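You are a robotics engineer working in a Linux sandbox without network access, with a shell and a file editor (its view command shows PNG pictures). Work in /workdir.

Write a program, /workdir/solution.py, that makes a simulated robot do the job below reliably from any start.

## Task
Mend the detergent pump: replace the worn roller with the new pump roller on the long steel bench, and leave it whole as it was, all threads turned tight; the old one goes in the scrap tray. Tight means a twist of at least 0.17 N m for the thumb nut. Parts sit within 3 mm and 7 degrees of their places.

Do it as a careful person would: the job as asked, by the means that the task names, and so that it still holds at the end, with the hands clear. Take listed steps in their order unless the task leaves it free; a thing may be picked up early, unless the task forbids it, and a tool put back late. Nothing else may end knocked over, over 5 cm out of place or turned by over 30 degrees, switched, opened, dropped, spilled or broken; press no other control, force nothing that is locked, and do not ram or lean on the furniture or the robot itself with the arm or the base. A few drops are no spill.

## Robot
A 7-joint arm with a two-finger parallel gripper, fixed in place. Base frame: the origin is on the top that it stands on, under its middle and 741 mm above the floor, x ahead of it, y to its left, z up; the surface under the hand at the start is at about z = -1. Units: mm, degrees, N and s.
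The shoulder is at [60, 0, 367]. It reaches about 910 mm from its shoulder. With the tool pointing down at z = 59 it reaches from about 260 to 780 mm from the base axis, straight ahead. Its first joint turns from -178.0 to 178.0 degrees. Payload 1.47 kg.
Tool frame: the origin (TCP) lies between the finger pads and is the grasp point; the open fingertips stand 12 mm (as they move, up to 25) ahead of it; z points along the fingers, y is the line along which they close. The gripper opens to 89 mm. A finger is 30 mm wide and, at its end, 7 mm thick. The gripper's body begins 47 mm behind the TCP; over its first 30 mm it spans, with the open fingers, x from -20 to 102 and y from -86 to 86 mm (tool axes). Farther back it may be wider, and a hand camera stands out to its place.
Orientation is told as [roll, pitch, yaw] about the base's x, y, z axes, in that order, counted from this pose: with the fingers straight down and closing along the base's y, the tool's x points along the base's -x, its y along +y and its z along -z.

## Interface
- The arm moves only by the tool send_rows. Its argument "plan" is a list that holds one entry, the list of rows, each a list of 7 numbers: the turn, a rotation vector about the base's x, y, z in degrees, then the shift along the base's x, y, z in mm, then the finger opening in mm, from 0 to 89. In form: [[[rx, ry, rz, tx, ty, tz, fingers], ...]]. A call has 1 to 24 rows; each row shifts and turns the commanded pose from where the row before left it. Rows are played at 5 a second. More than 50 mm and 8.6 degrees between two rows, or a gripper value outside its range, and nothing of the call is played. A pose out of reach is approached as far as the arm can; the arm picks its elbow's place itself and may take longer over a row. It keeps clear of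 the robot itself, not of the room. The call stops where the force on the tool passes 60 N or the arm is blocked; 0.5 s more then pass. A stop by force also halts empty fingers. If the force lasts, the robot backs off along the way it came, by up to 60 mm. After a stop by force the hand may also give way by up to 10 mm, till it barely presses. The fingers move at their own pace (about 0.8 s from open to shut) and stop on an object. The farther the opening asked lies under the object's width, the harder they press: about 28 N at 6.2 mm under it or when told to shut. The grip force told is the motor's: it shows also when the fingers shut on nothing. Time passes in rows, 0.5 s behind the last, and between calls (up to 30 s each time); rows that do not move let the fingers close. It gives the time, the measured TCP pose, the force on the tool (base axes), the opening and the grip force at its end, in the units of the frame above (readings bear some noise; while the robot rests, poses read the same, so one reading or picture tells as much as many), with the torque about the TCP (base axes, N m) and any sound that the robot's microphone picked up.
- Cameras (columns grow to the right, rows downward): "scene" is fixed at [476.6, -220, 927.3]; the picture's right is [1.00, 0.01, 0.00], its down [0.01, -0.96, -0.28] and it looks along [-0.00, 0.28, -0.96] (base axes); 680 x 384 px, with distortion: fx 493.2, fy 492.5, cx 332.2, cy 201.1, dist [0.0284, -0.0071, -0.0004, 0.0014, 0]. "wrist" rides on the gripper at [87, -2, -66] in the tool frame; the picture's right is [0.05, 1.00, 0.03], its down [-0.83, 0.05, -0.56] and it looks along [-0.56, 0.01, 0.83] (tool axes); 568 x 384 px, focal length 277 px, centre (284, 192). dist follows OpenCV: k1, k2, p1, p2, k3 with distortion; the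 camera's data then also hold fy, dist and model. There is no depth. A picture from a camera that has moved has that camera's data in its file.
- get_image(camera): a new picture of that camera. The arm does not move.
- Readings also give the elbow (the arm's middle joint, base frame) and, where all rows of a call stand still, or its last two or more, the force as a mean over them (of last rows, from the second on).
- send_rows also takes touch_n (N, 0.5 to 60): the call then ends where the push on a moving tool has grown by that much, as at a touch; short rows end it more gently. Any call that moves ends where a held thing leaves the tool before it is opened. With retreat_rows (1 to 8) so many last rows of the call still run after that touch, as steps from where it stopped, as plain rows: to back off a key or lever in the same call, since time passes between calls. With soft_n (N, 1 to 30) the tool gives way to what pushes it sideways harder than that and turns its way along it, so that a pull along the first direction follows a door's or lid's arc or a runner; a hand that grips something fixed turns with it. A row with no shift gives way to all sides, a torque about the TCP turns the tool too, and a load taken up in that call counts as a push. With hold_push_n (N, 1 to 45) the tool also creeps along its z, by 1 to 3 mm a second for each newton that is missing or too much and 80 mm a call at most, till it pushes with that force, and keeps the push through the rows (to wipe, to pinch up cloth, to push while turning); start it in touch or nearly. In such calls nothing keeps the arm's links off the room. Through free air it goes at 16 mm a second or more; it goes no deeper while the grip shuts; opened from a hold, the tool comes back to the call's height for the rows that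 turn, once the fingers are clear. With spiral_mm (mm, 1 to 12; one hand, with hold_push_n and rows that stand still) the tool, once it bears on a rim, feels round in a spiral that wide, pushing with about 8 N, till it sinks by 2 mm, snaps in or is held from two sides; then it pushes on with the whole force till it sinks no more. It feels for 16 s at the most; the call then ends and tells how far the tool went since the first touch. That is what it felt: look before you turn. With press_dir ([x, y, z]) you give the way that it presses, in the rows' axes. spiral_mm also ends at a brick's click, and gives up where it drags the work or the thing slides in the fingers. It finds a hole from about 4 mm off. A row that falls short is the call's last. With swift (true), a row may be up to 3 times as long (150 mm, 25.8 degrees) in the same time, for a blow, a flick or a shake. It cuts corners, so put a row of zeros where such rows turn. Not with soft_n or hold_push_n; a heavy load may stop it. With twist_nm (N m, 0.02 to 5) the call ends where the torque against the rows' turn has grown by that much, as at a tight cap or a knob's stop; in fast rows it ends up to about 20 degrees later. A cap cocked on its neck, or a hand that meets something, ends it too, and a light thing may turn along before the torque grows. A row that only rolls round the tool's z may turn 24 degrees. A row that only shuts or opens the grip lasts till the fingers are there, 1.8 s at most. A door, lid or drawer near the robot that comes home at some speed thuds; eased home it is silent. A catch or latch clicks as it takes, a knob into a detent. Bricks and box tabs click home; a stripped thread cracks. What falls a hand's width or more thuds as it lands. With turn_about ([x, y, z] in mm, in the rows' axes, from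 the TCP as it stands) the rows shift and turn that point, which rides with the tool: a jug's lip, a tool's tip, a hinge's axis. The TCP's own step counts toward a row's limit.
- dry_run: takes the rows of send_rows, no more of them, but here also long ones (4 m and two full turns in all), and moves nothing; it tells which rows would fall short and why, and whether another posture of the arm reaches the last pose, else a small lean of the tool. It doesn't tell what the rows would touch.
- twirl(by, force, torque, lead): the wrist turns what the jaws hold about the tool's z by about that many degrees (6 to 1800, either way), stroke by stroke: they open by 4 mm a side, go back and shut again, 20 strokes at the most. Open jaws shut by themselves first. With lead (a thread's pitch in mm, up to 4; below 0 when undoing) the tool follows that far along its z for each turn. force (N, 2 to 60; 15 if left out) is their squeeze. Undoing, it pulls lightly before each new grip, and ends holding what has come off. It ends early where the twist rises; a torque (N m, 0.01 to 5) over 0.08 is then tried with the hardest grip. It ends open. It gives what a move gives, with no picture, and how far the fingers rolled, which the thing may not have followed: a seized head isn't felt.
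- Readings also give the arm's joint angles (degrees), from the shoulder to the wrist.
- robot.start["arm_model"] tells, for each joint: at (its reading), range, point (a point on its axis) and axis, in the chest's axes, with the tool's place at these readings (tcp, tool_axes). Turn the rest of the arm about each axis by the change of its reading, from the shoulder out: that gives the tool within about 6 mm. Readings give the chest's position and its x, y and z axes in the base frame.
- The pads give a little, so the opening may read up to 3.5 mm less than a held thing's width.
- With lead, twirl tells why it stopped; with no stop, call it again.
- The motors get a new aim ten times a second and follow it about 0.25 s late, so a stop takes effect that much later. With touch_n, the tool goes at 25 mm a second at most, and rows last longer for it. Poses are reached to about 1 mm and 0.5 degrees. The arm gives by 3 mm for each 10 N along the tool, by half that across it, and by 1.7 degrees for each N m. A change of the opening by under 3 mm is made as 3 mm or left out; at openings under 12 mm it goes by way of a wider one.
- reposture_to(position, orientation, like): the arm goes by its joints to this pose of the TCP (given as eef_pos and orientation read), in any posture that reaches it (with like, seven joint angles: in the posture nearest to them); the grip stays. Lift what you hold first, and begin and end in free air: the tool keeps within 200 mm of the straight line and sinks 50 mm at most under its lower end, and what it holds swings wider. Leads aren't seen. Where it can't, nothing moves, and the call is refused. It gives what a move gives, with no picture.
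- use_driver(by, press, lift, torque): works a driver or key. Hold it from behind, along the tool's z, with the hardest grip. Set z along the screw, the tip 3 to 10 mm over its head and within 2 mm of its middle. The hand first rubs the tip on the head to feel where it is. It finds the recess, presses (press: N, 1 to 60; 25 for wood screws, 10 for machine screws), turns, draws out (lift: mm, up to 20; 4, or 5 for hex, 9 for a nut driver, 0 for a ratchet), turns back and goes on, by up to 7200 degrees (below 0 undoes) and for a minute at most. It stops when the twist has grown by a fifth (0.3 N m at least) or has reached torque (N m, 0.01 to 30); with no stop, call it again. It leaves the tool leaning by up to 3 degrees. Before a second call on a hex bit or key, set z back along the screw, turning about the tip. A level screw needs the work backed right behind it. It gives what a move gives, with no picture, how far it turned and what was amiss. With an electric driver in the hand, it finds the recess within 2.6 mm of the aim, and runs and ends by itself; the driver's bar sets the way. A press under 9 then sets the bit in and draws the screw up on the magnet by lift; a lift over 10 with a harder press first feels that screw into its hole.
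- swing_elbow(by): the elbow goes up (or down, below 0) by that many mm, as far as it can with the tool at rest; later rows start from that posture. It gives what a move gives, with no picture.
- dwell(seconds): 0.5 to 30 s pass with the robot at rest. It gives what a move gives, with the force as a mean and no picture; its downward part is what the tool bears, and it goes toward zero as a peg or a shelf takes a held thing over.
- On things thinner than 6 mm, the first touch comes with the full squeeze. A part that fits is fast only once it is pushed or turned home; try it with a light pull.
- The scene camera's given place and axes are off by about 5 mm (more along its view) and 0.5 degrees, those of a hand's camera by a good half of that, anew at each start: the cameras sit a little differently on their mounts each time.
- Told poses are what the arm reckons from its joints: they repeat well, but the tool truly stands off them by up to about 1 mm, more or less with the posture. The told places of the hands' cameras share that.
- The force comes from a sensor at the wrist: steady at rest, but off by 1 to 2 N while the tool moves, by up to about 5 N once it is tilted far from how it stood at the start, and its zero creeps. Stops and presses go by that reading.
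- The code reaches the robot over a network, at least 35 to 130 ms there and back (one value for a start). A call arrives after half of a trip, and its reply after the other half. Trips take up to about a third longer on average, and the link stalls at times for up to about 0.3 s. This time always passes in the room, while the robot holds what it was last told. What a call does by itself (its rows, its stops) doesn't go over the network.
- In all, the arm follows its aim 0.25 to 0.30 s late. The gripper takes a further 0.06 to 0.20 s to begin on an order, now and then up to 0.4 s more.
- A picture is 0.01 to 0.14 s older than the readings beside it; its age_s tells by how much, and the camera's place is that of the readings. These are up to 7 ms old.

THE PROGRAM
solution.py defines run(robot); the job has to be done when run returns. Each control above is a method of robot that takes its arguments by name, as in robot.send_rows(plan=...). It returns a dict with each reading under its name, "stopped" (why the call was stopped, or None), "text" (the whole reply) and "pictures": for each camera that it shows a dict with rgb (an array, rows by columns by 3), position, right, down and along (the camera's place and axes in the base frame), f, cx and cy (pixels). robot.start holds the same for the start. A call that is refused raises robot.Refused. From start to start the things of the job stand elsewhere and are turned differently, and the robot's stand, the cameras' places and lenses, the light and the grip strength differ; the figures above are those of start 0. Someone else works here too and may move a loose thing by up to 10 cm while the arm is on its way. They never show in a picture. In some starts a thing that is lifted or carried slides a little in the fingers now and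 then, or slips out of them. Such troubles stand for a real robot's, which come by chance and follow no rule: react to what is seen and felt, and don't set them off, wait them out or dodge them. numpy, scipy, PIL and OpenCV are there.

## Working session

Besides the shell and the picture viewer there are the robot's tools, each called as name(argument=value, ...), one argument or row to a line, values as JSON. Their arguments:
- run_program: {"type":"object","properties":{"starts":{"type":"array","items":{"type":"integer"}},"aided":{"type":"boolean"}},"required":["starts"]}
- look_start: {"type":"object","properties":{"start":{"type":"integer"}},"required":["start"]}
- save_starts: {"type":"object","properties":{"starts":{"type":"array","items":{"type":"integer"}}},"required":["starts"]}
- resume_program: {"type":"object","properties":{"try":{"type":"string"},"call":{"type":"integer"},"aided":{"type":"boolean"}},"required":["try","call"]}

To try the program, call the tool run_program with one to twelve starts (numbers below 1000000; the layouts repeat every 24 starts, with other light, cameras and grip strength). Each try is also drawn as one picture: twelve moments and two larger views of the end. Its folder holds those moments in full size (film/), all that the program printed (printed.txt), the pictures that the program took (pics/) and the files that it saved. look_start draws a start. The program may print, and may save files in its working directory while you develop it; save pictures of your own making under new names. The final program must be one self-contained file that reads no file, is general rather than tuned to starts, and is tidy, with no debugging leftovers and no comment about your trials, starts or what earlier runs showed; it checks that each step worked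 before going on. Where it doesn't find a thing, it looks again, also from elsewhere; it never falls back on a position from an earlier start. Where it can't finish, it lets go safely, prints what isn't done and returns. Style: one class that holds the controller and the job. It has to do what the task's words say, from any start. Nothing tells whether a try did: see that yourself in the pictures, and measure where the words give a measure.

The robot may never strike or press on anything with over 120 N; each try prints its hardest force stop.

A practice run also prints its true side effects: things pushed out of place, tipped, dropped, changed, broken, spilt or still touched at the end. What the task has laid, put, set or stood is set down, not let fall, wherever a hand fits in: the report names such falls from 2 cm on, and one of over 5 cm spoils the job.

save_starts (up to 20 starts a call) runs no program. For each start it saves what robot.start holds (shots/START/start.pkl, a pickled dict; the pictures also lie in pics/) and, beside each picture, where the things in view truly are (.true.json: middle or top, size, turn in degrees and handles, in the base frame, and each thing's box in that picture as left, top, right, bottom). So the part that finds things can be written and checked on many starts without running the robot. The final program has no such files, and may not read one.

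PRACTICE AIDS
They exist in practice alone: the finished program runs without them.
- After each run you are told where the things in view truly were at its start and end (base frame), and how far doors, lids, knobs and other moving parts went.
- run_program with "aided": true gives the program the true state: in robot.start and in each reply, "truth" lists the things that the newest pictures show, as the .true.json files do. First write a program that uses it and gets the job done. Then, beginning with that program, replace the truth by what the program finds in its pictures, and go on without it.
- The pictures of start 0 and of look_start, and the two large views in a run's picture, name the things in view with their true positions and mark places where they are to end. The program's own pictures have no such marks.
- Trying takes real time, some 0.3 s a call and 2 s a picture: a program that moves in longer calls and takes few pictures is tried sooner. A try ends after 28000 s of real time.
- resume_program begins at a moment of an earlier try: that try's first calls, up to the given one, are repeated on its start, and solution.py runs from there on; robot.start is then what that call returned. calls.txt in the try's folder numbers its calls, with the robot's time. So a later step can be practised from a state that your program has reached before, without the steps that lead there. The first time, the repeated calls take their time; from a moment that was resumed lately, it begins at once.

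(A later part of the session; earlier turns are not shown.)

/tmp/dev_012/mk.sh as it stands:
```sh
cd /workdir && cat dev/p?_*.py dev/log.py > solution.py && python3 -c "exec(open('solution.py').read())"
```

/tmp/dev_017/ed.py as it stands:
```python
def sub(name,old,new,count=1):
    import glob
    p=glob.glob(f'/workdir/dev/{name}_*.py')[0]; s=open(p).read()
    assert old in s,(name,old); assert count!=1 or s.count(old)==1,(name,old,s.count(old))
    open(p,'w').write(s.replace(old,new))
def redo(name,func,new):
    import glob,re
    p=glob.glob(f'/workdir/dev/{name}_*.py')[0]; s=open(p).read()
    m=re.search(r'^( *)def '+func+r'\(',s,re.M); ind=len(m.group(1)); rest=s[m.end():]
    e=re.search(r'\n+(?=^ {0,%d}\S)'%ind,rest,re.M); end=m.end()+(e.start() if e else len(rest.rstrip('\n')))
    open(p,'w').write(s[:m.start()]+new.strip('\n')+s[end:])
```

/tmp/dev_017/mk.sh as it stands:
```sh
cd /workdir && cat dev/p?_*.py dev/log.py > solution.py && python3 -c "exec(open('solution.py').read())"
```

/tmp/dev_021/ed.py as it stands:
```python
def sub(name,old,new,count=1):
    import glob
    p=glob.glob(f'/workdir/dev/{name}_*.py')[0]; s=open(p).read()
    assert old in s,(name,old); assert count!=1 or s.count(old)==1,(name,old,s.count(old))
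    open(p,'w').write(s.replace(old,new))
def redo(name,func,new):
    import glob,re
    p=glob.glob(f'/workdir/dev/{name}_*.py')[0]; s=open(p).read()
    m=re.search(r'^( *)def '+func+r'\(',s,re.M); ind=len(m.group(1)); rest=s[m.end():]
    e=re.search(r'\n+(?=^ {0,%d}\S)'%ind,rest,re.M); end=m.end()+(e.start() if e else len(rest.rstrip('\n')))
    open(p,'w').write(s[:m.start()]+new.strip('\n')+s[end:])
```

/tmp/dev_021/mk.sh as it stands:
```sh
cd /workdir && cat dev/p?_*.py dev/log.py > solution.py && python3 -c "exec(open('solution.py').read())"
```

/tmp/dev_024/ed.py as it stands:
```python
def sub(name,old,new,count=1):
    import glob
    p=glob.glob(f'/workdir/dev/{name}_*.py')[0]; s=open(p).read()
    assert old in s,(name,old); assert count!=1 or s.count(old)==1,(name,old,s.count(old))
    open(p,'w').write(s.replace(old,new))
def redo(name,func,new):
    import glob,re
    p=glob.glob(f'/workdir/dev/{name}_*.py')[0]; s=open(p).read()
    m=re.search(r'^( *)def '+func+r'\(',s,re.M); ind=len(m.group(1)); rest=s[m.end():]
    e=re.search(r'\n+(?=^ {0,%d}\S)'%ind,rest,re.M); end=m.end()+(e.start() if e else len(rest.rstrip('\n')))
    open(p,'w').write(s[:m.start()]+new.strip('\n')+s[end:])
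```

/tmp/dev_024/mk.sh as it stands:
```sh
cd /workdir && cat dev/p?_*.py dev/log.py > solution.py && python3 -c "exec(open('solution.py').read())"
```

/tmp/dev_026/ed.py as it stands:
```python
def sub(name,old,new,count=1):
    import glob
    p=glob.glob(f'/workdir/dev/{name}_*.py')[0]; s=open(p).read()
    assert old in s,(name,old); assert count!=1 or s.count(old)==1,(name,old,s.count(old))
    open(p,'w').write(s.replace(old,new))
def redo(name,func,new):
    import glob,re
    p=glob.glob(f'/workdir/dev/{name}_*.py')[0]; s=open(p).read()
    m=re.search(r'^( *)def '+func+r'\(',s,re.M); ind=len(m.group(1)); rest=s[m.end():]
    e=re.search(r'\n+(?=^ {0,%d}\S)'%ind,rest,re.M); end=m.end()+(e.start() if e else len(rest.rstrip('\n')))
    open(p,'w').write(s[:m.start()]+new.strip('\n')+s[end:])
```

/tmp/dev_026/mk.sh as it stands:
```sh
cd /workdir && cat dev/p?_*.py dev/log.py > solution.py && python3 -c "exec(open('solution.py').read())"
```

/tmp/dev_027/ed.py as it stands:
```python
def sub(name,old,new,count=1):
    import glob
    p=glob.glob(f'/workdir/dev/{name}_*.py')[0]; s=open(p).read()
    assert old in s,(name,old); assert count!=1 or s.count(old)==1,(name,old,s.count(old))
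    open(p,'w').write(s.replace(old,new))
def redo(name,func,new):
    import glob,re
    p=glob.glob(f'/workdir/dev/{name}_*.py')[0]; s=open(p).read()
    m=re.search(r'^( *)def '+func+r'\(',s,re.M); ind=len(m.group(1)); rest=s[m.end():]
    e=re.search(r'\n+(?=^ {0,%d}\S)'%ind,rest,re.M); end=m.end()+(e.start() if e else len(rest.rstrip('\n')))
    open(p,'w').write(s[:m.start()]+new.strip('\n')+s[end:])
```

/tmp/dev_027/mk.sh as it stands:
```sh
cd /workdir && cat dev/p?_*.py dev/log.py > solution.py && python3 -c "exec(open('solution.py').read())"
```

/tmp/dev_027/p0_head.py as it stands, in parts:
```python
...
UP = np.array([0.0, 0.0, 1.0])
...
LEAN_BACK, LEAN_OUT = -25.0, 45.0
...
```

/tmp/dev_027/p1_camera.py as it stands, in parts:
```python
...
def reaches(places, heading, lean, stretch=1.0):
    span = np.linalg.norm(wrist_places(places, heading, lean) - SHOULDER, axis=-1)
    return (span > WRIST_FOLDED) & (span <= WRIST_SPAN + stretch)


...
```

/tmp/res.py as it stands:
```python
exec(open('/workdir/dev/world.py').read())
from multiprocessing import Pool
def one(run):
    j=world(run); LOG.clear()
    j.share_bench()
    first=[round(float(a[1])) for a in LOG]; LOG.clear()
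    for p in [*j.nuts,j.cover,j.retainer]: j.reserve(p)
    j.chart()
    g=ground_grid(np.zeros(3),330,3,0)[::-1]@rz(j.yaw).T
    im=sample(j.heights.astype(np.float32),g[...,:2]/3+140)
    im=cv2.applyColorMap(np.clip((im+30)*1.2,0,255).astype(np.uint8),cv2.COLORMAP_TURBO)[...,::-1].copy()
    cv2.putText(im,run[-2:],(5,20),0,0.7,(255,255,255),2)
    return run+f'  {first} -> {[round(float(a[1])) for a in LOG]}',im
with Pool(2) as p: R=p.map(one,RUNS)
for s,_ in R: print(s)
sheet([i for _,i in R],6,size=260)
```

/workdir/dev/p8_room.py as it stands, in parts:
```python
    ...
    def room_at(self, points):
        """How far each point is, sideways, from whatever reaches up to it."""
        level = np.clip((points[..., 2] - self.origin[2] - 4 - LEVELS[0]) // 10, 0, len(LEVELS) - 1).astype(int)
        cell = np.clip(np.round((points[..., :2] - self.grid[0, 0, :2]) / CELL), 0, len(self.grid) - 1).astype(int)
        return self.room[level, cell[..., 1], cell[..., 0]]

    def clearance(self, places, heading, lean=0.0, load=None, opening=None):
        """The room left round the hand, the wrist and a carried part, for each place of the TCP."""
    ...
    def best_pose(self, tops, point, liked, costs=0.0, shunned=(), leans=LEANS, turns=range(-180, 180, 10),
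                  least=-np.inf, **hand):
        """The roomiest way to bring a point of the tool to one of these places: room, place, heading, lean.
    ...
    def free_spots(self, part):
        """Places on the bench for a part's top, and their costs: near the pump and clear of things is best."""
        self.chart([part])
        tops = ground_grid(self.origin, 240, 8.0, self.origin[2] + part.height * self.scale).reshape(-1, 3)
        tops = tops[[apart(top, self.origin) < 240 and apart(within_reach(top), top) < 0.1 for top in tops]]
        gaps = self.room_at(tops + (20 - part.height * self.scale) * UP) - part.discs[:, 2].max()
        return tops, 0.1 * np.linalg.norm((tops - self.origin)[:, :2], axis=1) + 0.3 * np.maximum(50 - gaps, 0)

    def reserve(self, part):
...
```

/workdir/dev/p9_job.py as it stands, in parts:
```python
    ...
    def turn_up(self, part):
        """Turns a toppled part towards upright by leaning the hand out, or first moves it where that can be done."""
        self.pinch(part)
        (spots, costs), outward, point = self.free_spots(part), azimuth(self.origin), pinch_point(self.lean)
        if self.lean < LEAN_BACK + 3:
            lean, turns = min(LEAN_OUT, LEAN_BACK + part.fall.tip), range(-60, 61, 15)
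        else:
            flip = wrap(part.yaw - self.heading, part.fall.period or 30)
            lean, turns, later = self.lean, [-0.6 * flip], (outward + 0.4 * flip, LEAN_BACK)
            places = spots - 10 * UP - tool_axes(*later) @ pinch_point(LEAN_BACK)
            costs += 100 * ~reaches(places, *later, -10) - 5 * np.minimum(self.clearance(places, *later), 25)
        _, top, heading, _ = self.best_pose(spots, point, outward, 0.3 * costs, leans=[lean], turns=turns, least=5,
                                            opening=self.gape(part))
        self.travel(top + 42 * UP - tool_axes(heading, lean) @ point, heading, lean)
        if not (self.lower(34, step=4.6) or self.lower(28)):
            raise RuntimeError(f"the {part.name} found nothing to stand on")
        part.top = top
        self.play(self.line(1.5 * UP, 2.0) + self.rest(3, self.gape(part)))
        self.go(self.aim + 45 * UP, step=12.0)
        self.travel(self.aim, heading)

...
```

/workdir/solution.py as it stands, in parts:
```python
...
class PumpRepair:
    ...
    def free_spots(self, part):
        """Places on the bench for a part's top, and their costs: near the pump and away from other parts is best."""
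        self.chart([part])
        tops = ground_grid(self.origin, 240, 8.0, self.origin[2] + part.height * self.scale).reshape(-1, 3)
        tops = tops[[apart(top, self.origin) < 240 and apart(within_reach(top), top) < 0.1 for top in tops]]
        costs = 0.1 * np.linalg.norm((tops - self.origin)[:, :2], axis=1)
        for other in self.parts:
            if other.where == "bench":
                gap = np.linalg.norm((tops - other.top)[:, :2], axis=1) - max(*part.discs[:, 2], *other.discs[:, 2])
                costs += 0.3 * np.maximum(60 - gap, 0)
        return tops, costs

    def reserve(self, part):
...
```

```bash
cd /workdir && python3 - <<'E'
exec(open('/workdir/dev/ed.py').read())
sub('p8','''near the pump and clear of things is best."""''','''near the pump and away from other parts is best."""''')
sub('p8','''        gaps = self.room_at(tops + (20 - part.height * self.scale) * UP) - part.discs[:, 2].max()
        return tops, 0.1 * np.linalg.norm((tops - self.origin)[:, :2], axis=1) + 0.3 * np.maximum(50 - gaps, 0)
''','''        costs = 0.1 * np.linalg.norm((tops - self.origin)[:, :2], axis=1)
        for other in self.parts:
            if other.where == "bench":
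                gap = np.linalg.norm((tops - other.top)[:, :2], axis=1) - max(*part.discs[:, 2], *other.discs[:, 2])
                costs += 0.3 * np.maximum(60 - gap, 0)
        return tops, costs
''')
sub('p9','''        if self.lean < LEAN_BACK + 3:
            lean, turns = min(LEAN_OUT, LEAN_BACK + part.fall.tip), range(-60, 61, 15)
''','''        costs = 0.3 * (costs - np.minimum(self.room_at(spots + 10 * UP), 80))
        if self.lean < LEAN_BACK + 3:
            lean, turns = LEAN_OUT, range(-60, 61, 15)
''')
sub('p9','''            costs += 100 * ~reaches(places, *later, -10) - 5 * np.minimum(self.clearance(places, *later), 25)
        _, top, heading, _ = self.best_pose(spots, point, outward, 0.3 * costs, leans=[lean], turns=turns, least=5,
''','''            costs += 30 * ~reaches(places, *later, -10) - 1.5 * np.minimum(self.clearance(places, *later), 25)
        _, top, heading, _ = self.best_pose(spots, point, outward, costs, leans=[lean], turns=turns, least=5,
''')
E
OMP_NUM_THREADS=1 OPENBLAS_NUM_THREADS=1 python3 /tmp/res.py; grep -nE "MISHAP|turn up|seen|SLID" runs/027_start61/log.txt | cut -c1-160
```

```text
026_start36  [35, 34, 24, 35] -> [35, 34, 35, 24]
026_start4  [24, 25, 17, 19] -> [24, 14, 20, 17]
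026_start40  [35, 34, 33, 34] -> [26, 33, 35, 31]
026_start41  [33, 26, 16, 7, 7, 31, 15, 16] -> [16, 15, 7, 31]
026_start42  [26, 21, 18, 12] -> [26, 21, 12, 18]
026_start43  [35, 31, 35, 35] -> [35, 31, 35, 27]
026_start44  [35, 29, 24, 12] -> [23, 18, 19, 29]
026_start45  [12, 26, 18, 31] -> [12, 26, 31, 18]
026_start46  [35, 35, 34, 35] -> [23, 28, 35, 35]
026_start47  [33, 35, 35, 18] -> [29, 35, 18, 35]
026_start48  [35, 35, 35, 33] -> [25, 27, 34, 35]
026_start49  [35, 35, 16, 35] -> [24, 35, 32, 14]
027_start44  [35, 28, 24, 12] -> [23, 18, 19, 29]
027_start50  [35, 26, 28, 13] -> [27, 14, 16, 35]
027_start51  [35, 35, 35, 23] -> [30, 35, 23, 32]
027_start52  [23, 22, 17, 30] -> [13, 22, 31, 17]
027_start53  [34, 12, 33, 23] -> [11, 12, 25, 32]
027_start54  [35, 35, 34, 35] -> [33, 35, 35, 35]
027_start55  [34, 35, 35, 25] -> [28, 35, 25, 32]
027_start56  [35, 35, 35, 35] -> [33, 35, 35, 34]
027_start57  [35, 35, 35, 33] -> [22, 35, 20, 14]
027_start58  [35, 30, 25, 21] -> [35, 30, 24, 25]
027_start59  [31, 18, 16, 25] -> [34, 18, 25, 16]
027_start61  [35, 35, 18, 35] -> [33, 35, 34, 18]
12:seen new roller bench [152.47, 293.9, 15.9] -0.0 @60
32:MISHAP set_aside the thumb nut is no longer held [95.2, 444.6, 52.8] 0.0 @173
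35:seen thumb nut toppled [95.33, 374.37, 7.08] 134.45 @185
37:turn up 58.0 49.84 0 @185
40:seen thumb nut bench [446.61, 427.34, 12.54] 134.45 @208
105:turn up 180 -47.81 -25.0 @376
108:seen thumb nut toppled [396.59, 454.35, 7.08] 132.25 @399
110:turn up 58.0 78.78 0 @399
113:seen thumb nut toppled [391.82, 468.76, 7.08] 69.02 @421
115:turn up 58.0 14.31 -25.0 @421
118:seen thumb nut toppled [164.98, 419.3, 5.64] 52.91 @444
119:MISHAP fasten the hand cannot get to a place [150.8, 404.3, 334.7] 34.4 @444
122:seen thumb nut toppled [165.0, 419.3, 5.64] 51.01 @454
123:MISHAP fasten the hand cannot get to a place [165.2, 419.4, 333.9] 34.4 @454
126:seen thumb nut toppled [165.19, 419.33, 5.64] 49.43 @464
127:MISHAP fasten the hand cannot get to a place [165.3, 419.9, 334.4] 34.4 @464
130:seen thumb nut toppled [165.08, 419.44, 5.64] 50.31 @474
131:MISHAP fasten the hand cannot get to a place [165.1, 419.4, 334.7] 34.4 @474
```

```bash
cd /workdir && cat > dev/final.py <<'E'
import glob,re,ast
s=''.join(open(f).read() for f in sorted(glob.glob('/workdir/dev/p?_*.py')))
out=[l for l in s.splitlines(True) if not re.match(r'\s*(log|trace|log_truth|log_lost|np\.savez_compressed)\(|\s*self\.heights = ',l)]
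s=''.join(out)
open('/workdir/solution.py','w').write(s)
tree=ast.parse(s)
for n,l in enumerate(out,1):
    if len(l.rstrip())>120: print('long',n,len(l),l.strip()[:60])
names=set()
for node in ast.walk(tree):
    if isinstance(node,ast.FunctionDef): names.add(node.name)
    if isinstance(node,ast.Name) and node.id.isupper(): names.add(node.id)
for n in names:
    if len(re.findall(r'\b'+n+r'\b',s))<2: print('unused',n)
print(len(out),'lines')
E
python3 dev/final.py; python3 -m pyflakes solution.py 2>&1 | head; sh dev/mk.sh; cp -r dev /tmp/dev_028
```

```text
long 1000 123 if height > HIGH or all(self.clearance(point, self.heading +
long 1130 123 return share > 0.5 and apart(top, home) < 2.5 and not (part.
unused __init__
1594 lines
python3.13: No module named pyflakes
```

run_program(
  starts=[53,61,60,62,63,64,65,66,67,68,69,70],
  aided=true,
)

```text
start 53: the program ran to its end; ended at 801 s after 533 calls; force stops 0; side effects: none; picture: runs/028_start53/film.png
truly, at the start (base frame, mm): pump roller middle [299.0, -552.0, 51.0], turned -73.0 degrees; pump roller middle [311.0, -591.0, 51.0], turned -73.0 degrees; pump roller middle [236.0, -408.0, 3.0], turned 74.0 degrees; roller retainer middle [322.0, -566.0, 71.0], turned -73.0 degrees; pump cover middle [316.0, -568.0, 70.0], turned -73.0 degrees; thumb nut middle [299.0, -509.0, 99.0], turned -128.0 degrees; thumb nut middle [334.0, -627.0, 98.0], turned -73.0 degrees; worn roller middle [339.0, -561.0, 51.0], turned -73.0 degrees; scrap tray top [261.0, -721.0, -5.0], turned -96.0 degrees; draw lever middle [268.0, -272.0, 23.0], turned -78.0 degrees; pivot pin middle [327.0, -312.0, -2.0], turned -171.0 degrees; draw lever middle [361.0, -245.0, 23.0], turned -59.0 degrees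; ice cream tap middle [306.0, -110.0, 55.0], turned -78.0 degrees; kitchen roll middle [45.0, -432.0, 106.0], turned -136.0 degrees; draw lever middle [428.0, -225.0, 23.0], turned -54.0 degrees; drip tray middle [166.0, -140.0, 1.0], turned -78.0 degrees
truly, at the end (base frame, mm): pump roller middle [299.0, -551.0, 51.0], turned -74.0 degrees; pump roller middle [311.0, -591.0, 51.0], turned -74.0 degrees; pump roller middle [339.0, -561.0, 51.0], turned 16.0 degrees; roller retainer middle [322.0, -567.0, 71.0], turned -74.0 degrees; pump cover middle [317.0, -569.0, 70.0], turned -74.0 degrees; thumb nut middle [299.0, -509.0, 98.0], turned 174.0 degrees; thumb nut middle [334.0, -627.0, 98.0], turned -121.0 degrees; worn roller middle [261.0, -719.0, 7.0], turned -85.0 degrees; scrap tray top [261.0, -721.0, -5.0], turned -96.0 degrees; detergent pump middle [306.0, -571.0, 43.0], turned -74.0 degrees; leaflet middle [513.0, -526.0, 124.0], turned -78.0 degrees; scrap tray middle [261.0, -721.0, 5.0], turned -96.0 degrees; dish soap bottle middle [34.0, -595.0, 121.0], turned -59.0 degrees; kitchen roll middle [45.0, -432.0, 106.0], turned -136.0 degrees; pizza box left back ear middle [341.0, -831.0, -7.0], turned to 0.0 degrees (shut 90.0, open 0.0); pizza box left lid wing middle [447.0, -817.0, -7.0], turned to 0.0 degrees (shut 90.0, open 0.0)
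truly, parts that move: pizza box left back ear turns from 90 (shut) to 0 (open) degrees: 0 at the start, 0 to 0 on the way, 0 at the end; pizza box left lid wing turns from 90 (shut) to 0 (open) degrees: 0 at the start, 0 to 0 on the way, 0 at the end; pizza box left side turns from 90 (shut) to 0 (open) degrees: 0 at the start, 0 to 0 on the way, 0 at the end; pizza box left front ear turns from 90 (shut) to 0 (open) degrees: 0 at the start, 0 to 0 on the way, 0 at the end

start 61: the program ran to its end; ended at 884 s after 545 calls; force stops 0; side effects: none; picture: runs/028_start61/film.png
truly, at the start (base frame, mm): pump roller middle [220.0, 470.0, 48.0], turned 52.0 degrees; pump roller middle [152.0, 293.0, 4.0], turned -73.0 degrees; pump roller middle [206.0, 506.0, 48.0], turned 52.0 degrees; roller retainer middle [219.0, 496.0, 67.0], turned 52.0 degrees; pump cover middle [223.0, 492.0, 66.0], turned 52.0 degrees; thumb nut middle [188.0, 447.0, 93.0], turned -22.0 degrees; thumb nut middle [259.0, 538.0, 92.0], turned 52.0 degrees; worn roller middle [244.0, 501.0, 48.0], turned 52.0 degrees; scrap tray top [302.0, 624.0, -3.0], turned 40.0 degrees; carbon cartridge middle [336.0, 306.0, 106.0], turned -121.0 degrees; detergent pump middle [231.0, 486.0, 41.0], turned 52.0 degrees; pizza box left front ear middle [562.0, 521.0, -6.0], turned to 0.0 degrees (shut 90.0, open 0.0); pizza box left side middle [486.0, 599.0, -6.0], turned to 0.0 degrees (shut 90.0, open 0.0); scrap tray middle [302.0, 624.0, 7.0], turned 40.0 degrees
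truly, at the end (base frame, mm): pump roller middle [223.0, 469.0, 48.0], turned 49.0 degrees; pump roller middle [248.0, 497.0, 48.0], turned -139.0 degrees; pump roller middle [210.0, 505.0, 48.0], turned 49.0 degrees; roller retainer middle [223.0, 494.0, 67.0], turned 49.0 degrees; pump cover middle [227.0, 490.0, 66.0], turned 49.0 degrees; thumb nut middle [189.0, 447.0, 92.0], turned 98.0 degrees; thumb nut middle [264.0, 533.0, 92.0], turned 53.0 degrees; worn roller middle [302.0, 625.0, 8.0], turned 49.0 degrees; scrap tray top [302.0, 624.0, -3.0], turned 40.0 degrees; detergent pump middle [234.0, 483.0, 41.0], turned 49.0 degrees; carbon cartridge middle [336.0, 306.0, 106.0], turned -121.0 degrees; scrap tray middle [302.0, 624.0, 7.0], turned 40.0 degrees; leaflet middle [62.0, 663.0, 125.0], turned 44.0 degrees; pizza box left back ear middle [412.0, 677.0, -6.0], turned to 0.0 degrees (shut 90.0, open 0.0); pizza box left side middle [486.0, 599.0, -6.0], turned to 0.0 degrees (shut 90.0, open 0.0); pizza box left lid wing middle [344.0, 760.0, -6.0], turned to 0.0 degrees (shut 90.0, open 0.0)
truly, parts that move: pizza box left front ear turns from 90 (shut) to 0 (open) degrees: 0 at the start, 0 to 0 on the way, 0 at the end; pizza box left side turns from 90 (shut) to 0 (open) degrees: 0 at the start, 0 to 0 on the way, 0 at the end; pizza box left back ear turns from 90 (shut) to 0 (open) degrees: 0 at the start, 0 to 0 on the way, 0 at the end; pizza box left lid wing turns from 90 (shut) to 0 (open) degrees: 0 at the start, 0 to 0 on the way, 0 at the end; pizza box front wall turns from 90 (shut) to 0 (open) degrees: -0 at the start, -0 to -0 on the way, -0 at the end; pizza box back wall turns from 90 (shut) to 0 (open) degrees: -0 at the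 start, -0 to -0 on the way, -0 at the end; pizza box lid turns from 90 (shut) to 0 (open) degrees: 0 at the start, 0 to 0 on the way, 0 at the end

start 60: the program ran to its end; ended at 871 s after 556 calls; force stops 0; side effects: none; picture: runs/028_start60/film.png
truly, at the start (base frame, mm): pump roller middle [491.0, 298.0, 50.0], turned 14.0 degrees; pump roller middle [479.0, 190.0, 3.0], turned -138.0 degrees; pump roller middle [503.0, 338.0, 50.0], turned 14.0 degrees; roller retainer middle [507.0, 320.0, 70.0], turned 14.0 degrees; pump cover middle [508.0, 315.0, 69.0], turned 14.0 degrees; thumb nut middle [449.0, 300.0, 97.0], turned 14.0 degrees; thumb nut middle [568.0, 329.0, 98.0], turned -134.0 degrees; worn roller middle [531.0, 308.0, 50.0], turned 14.0 degrees; scrap tray top [656.0, 350.0, -5.0], turned 15.0 degrees; detergent pump middle [511.0, 304.0, 43.0], turned 14.0 degrees; pivot pin middle [256.0, 373.0, -3.0], turned -82.0 degrees; tumbler middle [635.0, 60.0, 37.0], turned -120.0 degrees
truly, at the end (base frame, mm): pump roller middle [490.0, 296.0, 50.0], turned 14.0 degrees; pump roller middle [530.0, 306.0, 50.0], turned -67.0 degrees; pump roller middle [502.0, 336.0, 50.0], turned 14.0 degrees; roller retainer middle [506.0, 318.0, 70.0], turned 13.0 degrees; pump cover middle [508.0, 312.0, 69.0], turned 13.0 degrees; thumb nut middle [448.0, 299.0, 97.0], turned 16.0 degrees; thumb nut middle [568.0, 326.0, 97.0], turned 78.0 degrees; worn roller middle [659.0, 350.0, 7.0], turned 30.0 degrees; scrap tray top [656.0, 350.0, -5.0], turned 15.0 degrees; detergent pump middle [510.0, 302.0, 43.0], turned 13.0 degrees; leaflet middle [478.0, 524.0, 124.0], turned 8.0 degrees; scrap tray middle [656.0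, 350.0, 5.0], turned 15.0 degrees; pizza box left back ear middle [768.0, 329.0, -8.0], turned to 0.0 degrees (shut 90.0, open 0.0); pizza box left lid wing middle [763.0, 436.0, -8.0], turned to 0.0 degrees (shut 90.0, open 0.0); tumbler middle [635.0, 60.0, 37.0], turned -120.0 degrees; pizza box left side middle [782.0, 223.0, -8.0], turned to 0.0 degrees (shut 90.0, open 0.0)
truly, parts that move: pizza box left back ear turns from 90 (shut) to 0 (open) degrees: 0 at the start, 0 to 0 on the way, 0 at the end; pizza box left lid wing turns from 90 (shut) to 0 (open) degrees: 0 at the start, 0 to 0 on the way, 0 at the end; pizza box left side turns from 90 (shut) to 0 (open) degrees: 0 at the start, 0 to 0 on the way, 0 at the end; pizza box left front ear turns from 90 (shut) to 0 (open) degrees: 0 at the start, 0 to 0 on the way, 0 at the end; pizza box back wall turns from 90 (shut) to 0 (open) degrees: -0 at the start, -0 to -0 on the way, -0 at the end; pizza box lid turns from 90 (shut) to 0 (open) degrees: 0 at the start, 0 to 0 on the way, 0 at the end; pizza box front wall turns from 90 (shut) to 0 (open) degrees: -0 at the start, -0 to -0 on the way, -0 at the end; pizza box wall top turns from 90 (shut) to 0 (open) degrees: 0 at the start, 0 to 0 on the way, 0 at the end

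start 62: the program ran to its end; ended at 728 s after 476 calls; force stops 0; side effects: none; picture: runs/028_start62/film.png
truly, at the start (base frame, mm): pump roller middle [262.0, 386.0, 48.0], turned 19.0 degrees; pump roller middle [299.0, 399.0, 48.0], turned 19.0 degrees; pump roller middle [171.0, 305.0, 4.0], turned 52.0 degrees; roller retainer middle [275.0, 408.0, 68.0], turned 19.0 degrees; pump cover middle [277.0, 403.0, 67.0], turned 19.0 degrees; thumb nut middle [222.0, 384.0, 93.0], turned -52.0 degrees; thumb nut middle [332.0, 422.0, 94.0], turned 117.0 degrees; worn roller middle [269.0, 424.0, 48.0], turned 19.0 degrees; scrap tray top [408.0, 498.0, -4.0], turned 37.0 degrees; carbon cartridge middle [452.0, 287.0, 105.0], turned -82.0 degrees; soda crystals tub middle [341.0, 155.0, 48.0], turned -66.0 degrees; detergent pump middle [280.0, 393.0, 41.0], turned 19.0 degrees
truly, at the end (base frame, mm): pump roller middle [261.0, 385.0, 48.0], turned 19.0 degrees; pump roller middle [298.0, 399.0, 48.0], turned 19.0 degrees; pump roller middle [268.0, 424.0, 48.0], turned 53.0 degrees; roller retainer middle [274.0, 408.0, 68.0], turned 19.0 degrees; pump cover middle [276.0, 403.0, 67.0], turned 19.0 degrees; thumb nut middle [221.0, 383.0, 92.0], turned -122.0 degrees; thumb nut middle [331.0, 422.0, 92.0], turned -66.0 degrees; worn roller middle [408.0, 499.0, 8.0], turned 55.0 degrees; scrap tray top [408.0, 498.0, -4.0], turned 37.0 degrees; carbon cartridge middle [452.0, 287.0, 105.0], turned -82.0 degrees; detergent pump middle [279.0, 393.0, 41.0], turned 19.0 degrees; leaflet middle [174.0, 601.0, 125.0], turned 32.0 degrees; scrap tray middle [408.0, 498.0, 6.0], turned 37.0 degrees; soda crystals tub middle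 [341.0, 155.0, 48.0], turned -66.0 degrees; pizza box left back ear middle [520.0, 546.0, -6.0], turned to 0.0 degrees (shut 90.0, open 0.0); pizza box left side middle [577.0, 455.0, -6.0], turned to 0.0 degrees (shut 90.0, open 0.0)
truly, parts that move: pizza box left back ear turns from 90 (shut) to 0 (open) degrees: 0 at the start, 0 to 0 on the way, 0 at the end; pizza box left side turns from 90 (shut) to 0 (open) degrees: 0 at the start, 0 to 0 on the way, 0 at the end; pizza box left front ear turns from 90 (shut) to 0 (open) degrees: 0 at the start, 0 to 0 on the way, 0 at the end; pizza box left lid wing turns from 90 (shut) to 0 (open) degrees: 0 at the start, 0 to 0 on the way, 0 at the end; pizza box back wall turns from 90 (shut) to 0 (open) degrees: -0 at the start, -0 to -0 on the way, -0 at the end

start 63: the program ran to its end; ended at 897 s after 548 calls; force stops 0; side effects: none; picture: runs/028_start63/film.png
truly, at the start (base frame, mm): pump roller middle [261.0, 471.0, 50.0], turned 29.0 degrees; pump roller middle [249.0, 357.0, 6.0], turned -150.0 degrees; pump roller middle [261.0, 510.0, 50.0], turned 29.0 degrees; roller retainer middle [269.0, 495.0, 69.0], turned 29.0 degrees; pump cover middle [272.0, 490.0, 68.0], turned 29.0 degrees; thumb nut middle [222.0, 462.0, 94.0], turned 29.0 degrees; thumb nut middle [322.0, 518.0, 94.0], turned -114.0 degrees; worn roller middle [294.0, 490.0, 50.0], turned 29.0 degrees; scrap tray top [366.0, 632.0, -1.0], turned -121.0 degrees; sediment cartridge middle [462.0, 283.0, 108.0], turned 164.0 degrees; carbon cartridge middle [511.0, 391.0, 108.0], turned -37.0 degrees; tumbler middle [312.0, 199.0, 41.0], turned -104.0 degrees; detergent pump middle [277.0, 481.0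, 43.0], turned 29.0 degrees; pizza box left front ear middle [628.0, 504.0, -4.0], turned to 0.0 degrees (shut 90.0, open 0.0); pizza box left side middle [555.0, 585.0, -4.0], turned to 0.0 degrees (shut 90.0, open 0.0); scrap tray middle [366.0, 632.0, 9.0], turned -121.0 degrees
truly, at the end (base frame, mm): pump roller middle [262.0, 469.0, 50.0], turned 30.0 degrees; pump roller middle [295.0, 488.0, 50.0], turned -80.0 degrees; pump roller middle [262.0, 508.0, 50.0], turned 30.0 degrees; roller retainer middle [270.0, 493.0, 69.0], turned 30.0 degrees; pump cover middle [273.0, 488.0, 68.0], turned 29.0 degrees; thumb nut middle [223.0, 459.0, 94.0], turned -115.0 degrees; thumb nut middle [323.0, 517.0, 94.0], turned -167.0 degrees; worn roller middle [367.0, 634.0, 10.0], turned 65.0 degrees; scrap tray top [366.0, 632.0, -1.0], turned -121.0 degrees; detergent pump middle [278.0, 479.0, 43.0], turned 30.0 degrees; carbon cartridge middle [511.0, 391.0, 108.0], turned -37.0 degrees; leaflet middle [134.0, 665.0, 127.0], turned 42.0 degrees; scrap tray middle [366.0, 632.0, 9.0], turned -121.0 degrees; sediment cartridge middle [462.0, 283.0, 108.0], turned 164.0 degrees; pizza box left back ear middle [484.0, 666.0, -4.0], turned to 0.0 degrees (shut 90.0, open 0.0); pizza box left side middle [555.0, 585.0, -4.0], turned to 0.0 degrees (shut 90.0, open 0.0)
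truly, parts that move: pizza box left front ear turns from 90 (shut) to 0 (open) degrees: 0 at the start, 0 to 0 on the way, 0 at the end; pizza box left side turns from 90 (shut) to 0 (open) degrees: 0 at the start, 0 to 0 on the way, 0 at the end; pizza box left back ear turns from 90 (shut) to 0 (open) degrees: 0 at the start, 0 to 0 on the way, 0 at the end; pizza box left lid wing turns from 90 (shut) to 0 (open) degrees: 0 at the start, 0 to 0 on the way, 0 at the end; pizza box lid turns from 90 (shut) to 0 (open) degrees: 0 at the start, 0 to 0 on the way, 0 at the end; pizza box back wall turns from 90 (shut) to 0 (open) degrees: -0 at the start, -0 to -0 on the way, -0 at the end

start 64: the program ran to its end; ended at 801 s after 508 calls; force stops 0; side effects: none; picture: runs/028_start64/film.png
truly, at the start (base frame, mm): pump roller middle [283.0, 358.0, 8.0], turned -64.0 degrees; pump roller middle [416.0, 296.0, 55.0], turned 4.0 degrees; pump roller middle [393.0, 331.0, 55.0], turned 4.0 degrees; roller retainer middle [394.0, 313.0, 76.0], turned 4.0 degrees; pump cover middle [395.0, 307.0, 75.0], turned 4.0 degrees; thumb nut middle [333.0, 302.0, 104.0], turned -132.0 degrees; thumb nut middle [456.0, 311.0, 102.0], turned 4.0 degrees; worn roller middle [375.0, 293.0, 55.0], turned 4.0 degrees; scrap tray top [559.0, 251.0, 0.0], turned 90.0 degrees; detergent pump middle [395.0, 296.0, 48.0], turned 4.0 degrees; scrap tray middle [559.0, 251.0, 10.0], turned 90.0 degrees; pizza box left side middle [679.0, 211.0, -3.0], turned to 0.0 degrees (shut 90.0, open 0.0); pizza box left front ear middle [696.0, 103.0, -3.0], turned to 0.0 degrees (shut 90.0, open 0.0); leaflet middle [370.0, 507.0, 128.0], turned 9.0 degrees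; pizza box left back ear middle [664.0, 317.0, -3.0], turned to 0.0 degrees (shut 90.0, open 0.0); pivot pin middle [150.0, 352.0, 2.0], turned -81.0 degrees
truly, at the end (base frame, mm): pump roller middle [376.0, 293.0, 55.0], turned -86.0 degrees; pump roller middle [416.0, 296.0, 55.0], turned 4.0 degrees; pump roller middle [393.0, 330.0, 55.0], turned 4.0 degrees; roller retainer middle [395.0, 312.0, 76.0], turned 4.0 degrees; pump cover middle [396.0, 307.0, 75.0], turned 4.0 degrees; thumb nut middle [333.0, 302.0, 102.0], turned -139.0 degrees; thumb nut middle [456.0, 311.0, 102.0], turned 62.0 degrees; worn roller middle [560.0, 252.0, 12.0], turned 56.0 degrees; scrap tray top [559.0, 251.0, 0.0], turned 90.0 degrees; detergent pump middle [396.0, 295.0, 48.0], turned 4.0 degrees; leaflet middle [370.0, 507.0, 128.0], turned 9.0 degrees; scrap tray middle [559.0, 251.0, 10.0], turned 90.0 degrees; pizza box left back ear middle [664.0, 317.0, -3.0], turned to 0.0 degrees (shut 90.0, open 0.0); pizza box left lid wing middle [657.0, 424.0, -3.0], turned to 0.0 degrees (shut 90.0, open 0.0); pizza box left side middle [679.0, 211.0, -3.0], turned to 0.0 degrees (shut 90.0, open 0.0); pivot pin middle [150.0, 352.0, 2.0], turned -81.0 degrees
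truly, parts that move: pizza box left side turns from 90 (shut) to 0 (open) degrees: 0 at the start, 0 to 0 on the way, 0 at the end; pizza box left front ear turns from 90 (shut) to 0 (open) degrees: 0 at the start, 0 to 0 on the way, 0 at the end; pizza box left back ear turns from 90 (shut) to 0 (open) degrees: 0 at the start, 0 to 0 on the way, 0 at the end; pizza box left lid wing turns from 90 (shut) to 0 (open) degrees: 0 at the start, 0 to 0 on the way, 0 at the end; pizza box lid turns from 90 (shut) to 0 (open) degrees: 0 at the start, 0 to 0 on the way, 0 at the end; pizza box front wall turns from 90 (shut) to 0 (open) degrees: -0 at the start, -0 to -0 on the way, -0 at the end; pizza box back wall turns from 90 (shut) to 0 (open) degrees: -0 at the start, -0 to -0 on the way, -0 at the end

start 65: the program ran to its end; ended at 915 s after 568 calls; force stops 0; side effects: none; picture: runs/028_start65/film.png
truly, at the start (base frame, mm): pump roller middle [245.0, 473.0, 56.0], turned 56.0 degrees; pump roller middle [268.0, 507.0, 56.0], turned 56.0 degrees; pump roller middle [397.0, 473.0, 9.0], turned -102.0 degrees; roller retainer middle [242.0, 500.0, 76.0], turned 56.0 degrees; pump cover middle [247.0, 496.0, 75.0], turned 56.0 degrees; thumb nut middle [212.0, 446.0, 103.0], turned 121.0 degrees; thumb nut middle [281.0, 547.0, 102.0], turned 56.0 degrees; worn roller middle [227.0, 510.0, 56.0], turned 56.0 degrees; scrap tray top [327.0, 634.0, 1.0], turned 35.0 degrees; carbon cartridge middle [401.0, 341.0, 110.0], turned -23.0 degrees; dish soap bottle middle [279.0, 242.0, 127.0], turned 69.0 degrees; sediment cartridge middle [524.0, 443.0, 110.0], turned -77.0 degrees
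truly, at the end (base frame, mm): pump roller middle [244.0, 472.0, 56.0], turned 55.0 degrees; pump roller middle [268.0, 506.0, 56.0], turned 54.0 degrees; pump roller middle [227.0, 509.0, 56.0], turned -85.0 degrees; roller retainer middle [241.0, 499.0, 76.0], turned 55.0 degrees; pump cover middle [246.0, 495.0, 75.0], turned 55.0 degrees; thumb nut middle [211.0, 446.0, 102.0], turned 35.0 degrees; thumb nut middle [282.0, 546.0, 102.0], turned 138.0 degrees; worn roller middle [328.0, 636.0, 13.0], turned 35.0 degrees; scrap tray top [327.0, 634.0, 1.0], turned 35.0 degrees; detergent pump middle [255.0, 490.0, 48.0], turned 55.0 degrees; carbon cartridge middle [401.0, 341.0, 110.0], turned -23.0 degrees; leaflet middle [80.0, 672.0, 130.0], turned 44.0 degrees; scrap tray middle [327.0, 634.0, 11.0], turned 35.0 degrees; sediment cartridge middle [524.0, 443.0, 110.0], turned -77.0 degrees; dish soap bottle middle [279.0, 242.0, 127.0], turned 69.0 degrees; pizza box left back ear middle [430.0, 687.0, -1.0], turned to 0.0 degrees (shut 90.0, open 0.0)
truly, parts that move: pizza box left side turns from 90 (shut) to 0 (open) degrees: 0 at the start, 0 to 0 on the way, 0 at the end; pizza box left front ear turns from 90 (shut) to 0 (open) degrees: 0 at the start, 0 to 0 on the way, 0 at the end; pizza box left back ear turns from 90 (shut) to 0 (open) degrees: 0 at the start, 0 to 0 on the way, 0 at the end; pizza box left lid wing turns from 90 (shut) to 0 (open) degrees: 0 at the start, 0 to 0 on the way, 0 at the end; pizza box back wall turns from 90 (shut) to 0 (open) degrees: -0 at the start, -0 to -0 on the way, -0 at the end; pizza box lid turns from 90 (shut) to 0 (open) degrees: 0 at the start, 0 to 0 on the way, 0 at the end; pizza box lid flap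 turns from 90 (shut) to 0 (open) degrees: 0 at the start, 0 to 0 on the way, 0 at the end

start 66: the program ran to its end; ended at 836 s after 534 calls; force stops 0; side effects: none; picture: runs/028_start66/film.png
truly, at the start (base frame, mm): pump roller middle [479.0, -375.0, 52.0], turned -65.0 degrees; pump roller middle [496.0, -412.0, 52.0], turned -65.0 degrees; pump roller middle [360.0, -308.0, 4.0], turned -121.0 degrees; roller retainer middle [504.0, -386.0, 72.0], turned -65.0 degrees; pump cover middle [498.0, -389.0, 71.0], turned -65.0 degrees; thumb nut middle [473.0, -333.0, 100.0], turned 163.0 degrees; thumb nut middle [524.0, -445.0, 100.0], turned 177.0 degrees; worn roller middle [520.0, -379.0, 52.0], turned -65.0 degrees; scrap tray top [593.0, -536.0, -4.0], turned 179.0 degrees; soda crystals tub middle [183.0, -376.0, 48.0], turned 60.0 degrees; kitchen roll middle [390.0, -623.0, 107.0], turned 15.0 degrees; draw lever middle [345.0, -171.0, 24.0], turned -38.0 degrees; detergent pump middle [488.0, -393.0, 44.0], turned -65.0 degrees; pivot pin middle [441.0, -154.0, -2.0], turned -138.0 degrees; drip tray middle [196.0, -103.0, 2.0], turned -37.0 degrees; draw lever middle [433.0, -103.0, 24.0], turned -65.0 degrees
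truly, at the end (base frame, mm): pump roller middle [477.0, -375.0, 52.0], turned -66.0 degrees; pump roller middle [494.0, -412.0, 52.0], turned -66.0 degrees; pump roller middle [518.0, -379.0, 52.0], turned -132.0 degrees; roller retainer middle [502.0, -386.0, 72.0], turned -66.0 degrees; pump cover middle [496.0, -389.0, 71.0], turned -66.0 degrees; thumb nut middle [470.0, -332.0, 98.0], turned -132.0 degrees; thumb nut middle [522.0, -444.0, 98.0], turned -115.0 degrees; worn roller middle [595.0, -556.0, 8.0], turned -77.0 degrees; scrap tray top [593.0, -536.0, -4.0], turned 179.0 degrees; kitchen roll middle [390.0, -623.0, 107.0], turned 15.0 degrees; detergent pump middle [486.0, -393.0, 44.0], turned -65.0 degrees; scrap tray middle [593.0, -536.0, 6.0], turned 179.0 degrees; leaflet middle [712.0, -251.0, 125.0], turned -55.0 degrees; pizza box left back ear middle [651.0, -617.0, -6.0], turned to 0.0 degrees (shut 90.0, open 0.0); pizza box left side middle [563.0, -679.0, -6.0], turned to 0.0 degrees (shut 90.0, open 0.0); pizza box left lid wing middle [743.0, -563.0, -6.0], turned to 0.0 degrees (shut 90.0, open 0.0)
truly, parts that move: pizza box left back ear turns from 90 (shut) to 0 (open) degrees: 0 at the start, 0 to 0 on the way, 0 at the end; pizza box left side turns from 90 (shut) to 0 (open) degrees: 0 at the start, 0 to 0 on the way, 0 at the end; pizza box left lid wing turns from 90 (shut) to 0 (open) degrees: 0 at the start, 0 to 0 on the way, 0 at the end; pizza box left front ear turns from 90 (shut) to 0 (open) degrees: 0 at the start, 0 to 0 on the way, 0 at the end; pizza box back wall turns from 90 (shut) to 0 (open) degrees: -0 at the start, -0 to -0 on the way, -0 at the end

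start 67: the program ran to its end; ended at 752 s after 515 calls; force stops 0; side effects: none; picture: runs/028_start67/film.png
truly, at the start (base frame, mm): pump roller middle [342.0, 436.0, 5.0], turned -164.0 degrees; pump roller middle [295.0, 562.0, 52.0], turned 52.0 degrees; pump roller middle [255.0, 568.0, 52.0], turned 52.0 degrees; roller retainer middle [269.0, 557.0, 72.0], turned 52.0 degrees; pump cover middle [273.0, 554.0, 71.0], turned 52.0 degrees; thumb nut middle [236.0, 506.0, 99.0], turned -62.0 degrees; thumb nut middle [311.0, 601.0, 99.0], turned -123.0 degrees; worn roller middle [270.0, 530.0, 52.0], turned 52.0 degrees; scrap tray top [369.0, 684.0, -3.0], turned -67.0 degrees; ice cream tap middle [-154.0, 330.0, 63.0], turned 45.0 degrees; leaflet middle [-298.0, 482.0, 126.0], turned 47.0 degrees; draw lever middle [-68.0, 518.0, 25.0], turned 16.0 degrees; draw lever middle [-27.0, 446.0, 25.0], turned 45.0 degrees; draw lever middle [35.0, 383.0, 25.0], turned 60.0 degrees; pivot pin middle [42.0, 465.0, 0.0], turned -50.0 degrees; drip tray middle [-38.0, 219.0, 3.0], turned 39.0 degrees
truly, at the end (base frame, mm): pump roller middle [270.0, 530.0, 52.0], turned -137.0 degrees; pump roller middle [295.0, 562.0, 52.0], turned 51.0 degrees; pump roller middle [255.0, 568.0, 52.0], turned 50.0 degrees; roller retainer middle [268.0, 557.0, 72.0], turned 52.0 degrees; pump cover middle [273.0, 553.0, 71.0], turned 52.0 degrees; thumb nut middle [236.0, 506.0, 98.0], turned 29.0 degrees; thumb nut middle [310.0, 602.0, 98.0], turned 123.0 degrees; worn roller middle [366.0, 686.0, 9.0], turned 93.0 degrees; scrap tray top [368.0, 685.0, -3.0], turned -67.0 degrees; leaflet middle [147.0, 712.0, 126.0], turned 40.0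 degrees; detergent pump middle [281.0, 547.0, 44.0], turned 52.0 degrees; scrap tray middle [368.0, 685.0, 7.0], turned -67.0 degrees; sanitiser bottle middle [509.0, 421.0, 128.0], turned 78.0 degrees; pizza box left back ear middle [497.0, 705.0, -5.0], turned to 0.0 degrees (shut 90.0, open 0.0); pizza box left lid wing middle [435.0, 792.0, -5.0], turned to 0.0 degrees (shut 90.0, open 0.0); pizza box left side middle [567.0, 623.0, -5.0], turned to 0.0 degrees (shut 90.0, open 0.0)
truly, parts that move: pizza box left back ear turns from 90 (shut) to 0 (open) degrees: 0 at the start, 0 to 0 on the way, 0 at the end; pizza box left side turns from 90 (shut) to 0 (open) degrees: 0 at the start, 0 to 0 on the way, 0 at the end; pizza box left front ear turns from 90 (shut) to 0 (open) degrees: 0 at the start, 0 to 0 on the way, 0 at the end; pizza box left lid wing turns from 90 (shut) to 0 (open) degrees: 0 at the start, 0 to 0 on the way, 0 at the end; pizza box back wall turns from 90 (shut) to 0 (open) degrees: -0 at the start, -0 to -0 on the way, -0 at the end; pizza box lid turns from 90 (shut) to 0 (open) degrees: 0 at the start, 0 to 0 on the way, 0 at the end; pizza box front wall turns from 90 (shut) to 0 (open) degrees: -0 at the start, -0 to -0 on the way, -0 at the end; pizza box wall top turns from 90 (shut) to 0 (open) degrees: 0 at the start, 0 to 0 on the way, 0 at the end

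start 68: the program ran to its end; ended at 743 s after 478 calls; force stops 0; side effects: none; picture: runs/028_start68/film.png
truly, at the start (base frame, mm): pump roller middle [242.0, 221.0, 51.0], turned 14.0 degrees; pump roller middle [412.0, 357.0, 6.0], turned 123.0 degrees; pump roller middle [253.0, 258.0, 51.0], turned 14.0 degrees; roller retainer middle [257.0, 242.0, 70.0], turned 14.0 degrees; pump cover middle [258.0, 236.0, 69.0], turned 14.0 degrees; thumb nut middle [202.0, 222.0, 96.0], turned 161.0 degrees; thumb nut middle [314.0, 251.0, 95.0], turned 14.0 degrees; worn roller middle [280.0, 231.0, 51.0], turned 15.0 degrees; scrap tray top [426.0, 186.0, -1.0], turned 28.0 degrees; leaflet middle [235.0, 474.0, 127.0], turned 11.0 degrees; detergent pump middle [261.0, 227.0, 44.0], turned 14.0 degrees; pivot pin middle [48.0, 289.0, 2.0], turned -44.0 degrees; draw lever middle [-23.0, 257.0, 27.0], turned 3.0 degrees; draw lever middle [-45.0, 320.0, 27.0], turned 9.0 degrees; draw lever middle [-62.0, 392.0, 27.0], turned 23.0 degrees; scrap tray middle [426.0, 186.0, 9.0], turned 28.0 degrees
truly, at the end (base frame, mm): pump roller middle [241.0, 219.0, 51.0], turned 14.0 degrees; pump roller middle [278.0, 229.0, 51.0], turned 142.0 degrees; pump roller middle [250.0, 256.0, 51.0], turned 15.0 degrees; roller retainer middle [255.0, 240.0, 70.0], turned 15.0 degrees; pump cover middle [257.0, 234.0, 69.0], turned 15.0 degrees; thumb nut middle [201.0, 220.0, 95.0], turned -58.0 degrees; thumb nut middle [312.0, 250.0, 95.0], turned -84.0 degrees; worn roller middle [427.0, 186.0, 10.0], turned 26.0 degrees; scrap tray top [426.0, 186.0, -1.0], turned 28.0 degrees; detergent pump middle [259.0, 225.0, 44.0], turned 15.0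 degrees; leaflet middle [235.0, 474.0, 127.0], turned 11.0 degrees; scrap tray middle [426.0, 186.0, 9.0], turned 28.0 degrees; carbon cartridge middle [483.0, 26.0, 108.0], turned 118.0 degrees; pivot pin middle [48.0, 289.0, 2.0], turned -44.0 degrees; tumbler middle [307.0, -17.0, 41.0], turned -98.0 degrees; pizza box left back ear middle [537.0, 297.0, -4.0], turned to 0.0 degrees (shut 90.0, open 0.0)
truly, parts that move: pizza box left side turns from 90 (shut) to 0 (open) degrees: 0 at the start, 0 to 0 on the way, 0 at the end; pizza box left front ear turns from 90 (shut) to 0 (open) degrees: 0 at the start, 0 to 0 on the way, 0 at the end; pizza box left back ear turns from 90 (shut) to 0 (open) degrees: 0 at the start, 0 to 0 on the way, 0 at the end; pizza box left lid wing turns from 90 (shut) to 0 (open) degrees: 0 at the start, 0 to 0 on the way, 0 at the end; pizza box back wall turns from 90 (shut) to 0 (open) degrees: -0 at the start, -0 to -0 on the way, -0 at the end; pizza box lid turns from 90 (shut) to 0 (open) degrees: 0 at the start, 0 to 0 on the way, 0 at the end; pizza box front wall turns from 90 (shut) to 0 (open) degrees: -0 at the start, -0 to -0 on the way, -0 at the end

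start 69: the program ran to its end; ended at 853 s after 530 calls; force stops 0; side effects: none; picture: runs/028_start69/film.png
truly, at the start (base frame, mm): pump roller middle [136.0, 292.0, 10.0], turned -85.0 degrees; pump roller middle [185.0, 480.0, 55.0], turned 46.0 degrees; pump roller middle [146.0, 490.0, 55.0], turned 46.0 degrees; roller retainer middle [159.0, 478.0, 75.0], turned 46.0 degrees; pump cover middle [163.0, 474.0, 74.0], turned 46.0 degrees; thumb nut middle [122.0, 431.0, 100.0], turned 46.0 degrees; thumb nut middle [204.0, 517.0, 100.0], turned 46.0 degrees; worn roller middle [157.0, 452.0, 55.0], turned 46.0 degrees; scrap tray top [297.0, 551.0, 2.0], turned -104.0 degrees; carbon cartridge middle [290.0, 273.0, 111.0], turned -143.0 degrees; detergent pump middle [171.0, 467.0, 48.0], turned 46.0 degrees; tumbler middle [408.0, 387.0, 44.0], turned -148.0 degrees; scrap tray middle [297.0, 551.0, 12.0], turned -104.0 degrees; leaflet middle [6.0, 602.0, 131.0], turned 50.0 degrees; pivot pin middle [-97.0, 365.0, 5.0], turned -37.0 degrees; pizza box left side middle [407.0, 604.0, 0.0], turned to 0.0 degrees (shut 90.0, open 0.0)
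truly, at the end (base frame, mm): pump roller middle [158.0, 451.0, 55.0], turned -94.0 degrees; pump roller middle [185.0, 480.0, 55.0], turned 47.0 degrees; pump roller middle [146.0, 489.0, 55.0], turned 47.0 degrees; roller retainer middle [159.0, 478.0, 75.0], turned 47.0 degrees; pump cover middle [163.0, 473.0, 74.0], turned 47.0 degrees; thumb nut middle [122.0, 430.0, 100.0], turned 55.0 degrees; thumb nut middle [204.0, 516.0, 100.0], turned 77.0 degrees; worn roller middle [297.0, 551.0, 14.0], turned 67.0 degrees; scrap tray top [297.0, 551.0, 2.0], turned -104.0 degrees; detergent pump middle [171.0, 466.0, 48.0], turned 47.0 degrees; leaflet middle [6.0, 602.0, 131.0], turned 50.0 degrees; scrap tray middle [297.0, 551.0, 12.0], turned -104.0 degrees; carbon cartridge middle [290.0, 273.0, 111.0], turned -143.0 degrees; tumbler middle [408.0, 387.0, 44.0], turned -148.0 degrees; pizza box left back ear middle [327.0, 675.0, 0.0], turned to 0.0 degrees (shut 90.0, open 0.0); pizza box left side middle [407.0, 604.0, 0.0], turned to 0.0 degrees (shut 90.0, open 0.0)
truly, parts that move: pizza box left side turns from 90 (shut) to 0 (open) degrees: 0 at the start, 0 to 0 on the way, 0 at the end; pizza box left back ear turns from 90 (shut) to 0 (open) degrees: 0 at the start, 0 to 0 on the way, 0 at the end; pizza box left front ear turns from 90 (shut) to 0 (open) degrees: 0 at the start, 0 to 0 on the way, 0 at the end; pizza box left lid wing turns from 90 (shut) to 0 (open) degrees: 0 at the start, 0 to 0 on the way, 0 at the end; pizza box back wall turns from 90 (shut) to 0 (open) degrees: -0 at the start, -0 to -0 on the way, -0 at the end

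start 70: the program ran to its end; ended at 792 s after 515 calls; force stops 0; side effects: none; picture: runs/028_start70/film.png
truly, at the start (base frame, mm): pump roller middle [235.0, -510.0, 57.0], turned -82.0 degrees; pump roller middle [348.0, -666.0, 11.0], turned -32.0 degrees; pump roller middle [273.0, -525.0, 57.0], turned -82.0 degrees; roller retainer middle [256.0, -527.0, 77.0], turned -82.0 degrees; pump cover middle [250.0, -528.0, 76.0], turned -82.0 degrees; thumb nut middle [241.0, -469.0, 103.0], turned 121.0 degrees; thumb nut middle [258.0, -587.0, 102.0], turned -82.0 degrees; worn roller middle [241.0, -550.0, 57.0], turned -82.0 degrees; scrap tray top [260.0, -667.0, 3.0], turned -91.0 degrees; detergent pump middle [239.0, -530.0, 50.0], turned -82.0 degrees
truly, at the end (base frame, mm): pump roller middle [235.0, -509.0, 57.0], turned -83.0 degrees; pump roller middle [241.0, -549.0, 57.0], turned -32.0 degrees; pump roller middle [272.0, -524.0, 57.0], turned -82.0 degrees; roller retainer middle [255.0, -527.0, 77.0], turned -82.0 degrees; pump cover middle [249.0, -528.0, 76.0], turned -82.0 degrees; thumb nut middle [241.0, -468.0, 102.0], turned -163.0 degrees; thumb nut middle [257.0, -586.0, 102.0], turned -109.0 degrees; worn roller middle [260.0, -667.0, 15.0], turned -74.0 degrees; scrap tray top [260.0, -667.0, 3.0], turned -91.0 degrees; detergent pump middle [239.0, -529.0, 50.0], turned -82.0 degrees; scrap tray middle [260.0, -667.0, 13.0], turned -91.0 degrees; leaflet middle [481.0, -493.0, 132.0], turned -84.0 degrees; pizza box left back ear middle [280.0, -779.0, 1.0], turned to 0.0 degrees (shut 90.0, open 0.0); pizza box left side middle [173.0, -791.0, 1.0], turned to 0.0 degrees (shut 90.0, open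 0.0); pizza box left lid wing middle [387.0, -776.0, 1.0], turned to 0.0 degrees (shut 90.0, open 0.0); pizza box back wall middle [292.0, -881.0, 1.0], turned to -0.0 degrees (shut 90.0, open 0.0)
truly, parts that move: pizza box left back ear turns from 90 (shut) to 0 (open) degrees: 0 at the start, 0 to 0 on the way, 0 at the end; pizza box left side turns from 90 (shut) to 0 (open) degrees: 0 at the start, 0 to 0 on the way, 0 at the end; pizza box left lid wing turns from 90 (shut) to 0 (open) degrees: 0 at the start, 0 to 0 on the way, 0 at the end; pizza box left front ear turns from 90 (shut) to 0 (open) degrees: 0 at the start, 0 to 0 on the way, 0 at the end; pizza box back wall turns from 90 (shut) to 0 (open) degrees: -0 at the start, -0 to -0 on the way, -0 at the end; pizza box lid turns from 90 (shut) to 0 (open) degrees: 0 at the start, 0 to 0 on the way, 0 at the end
```

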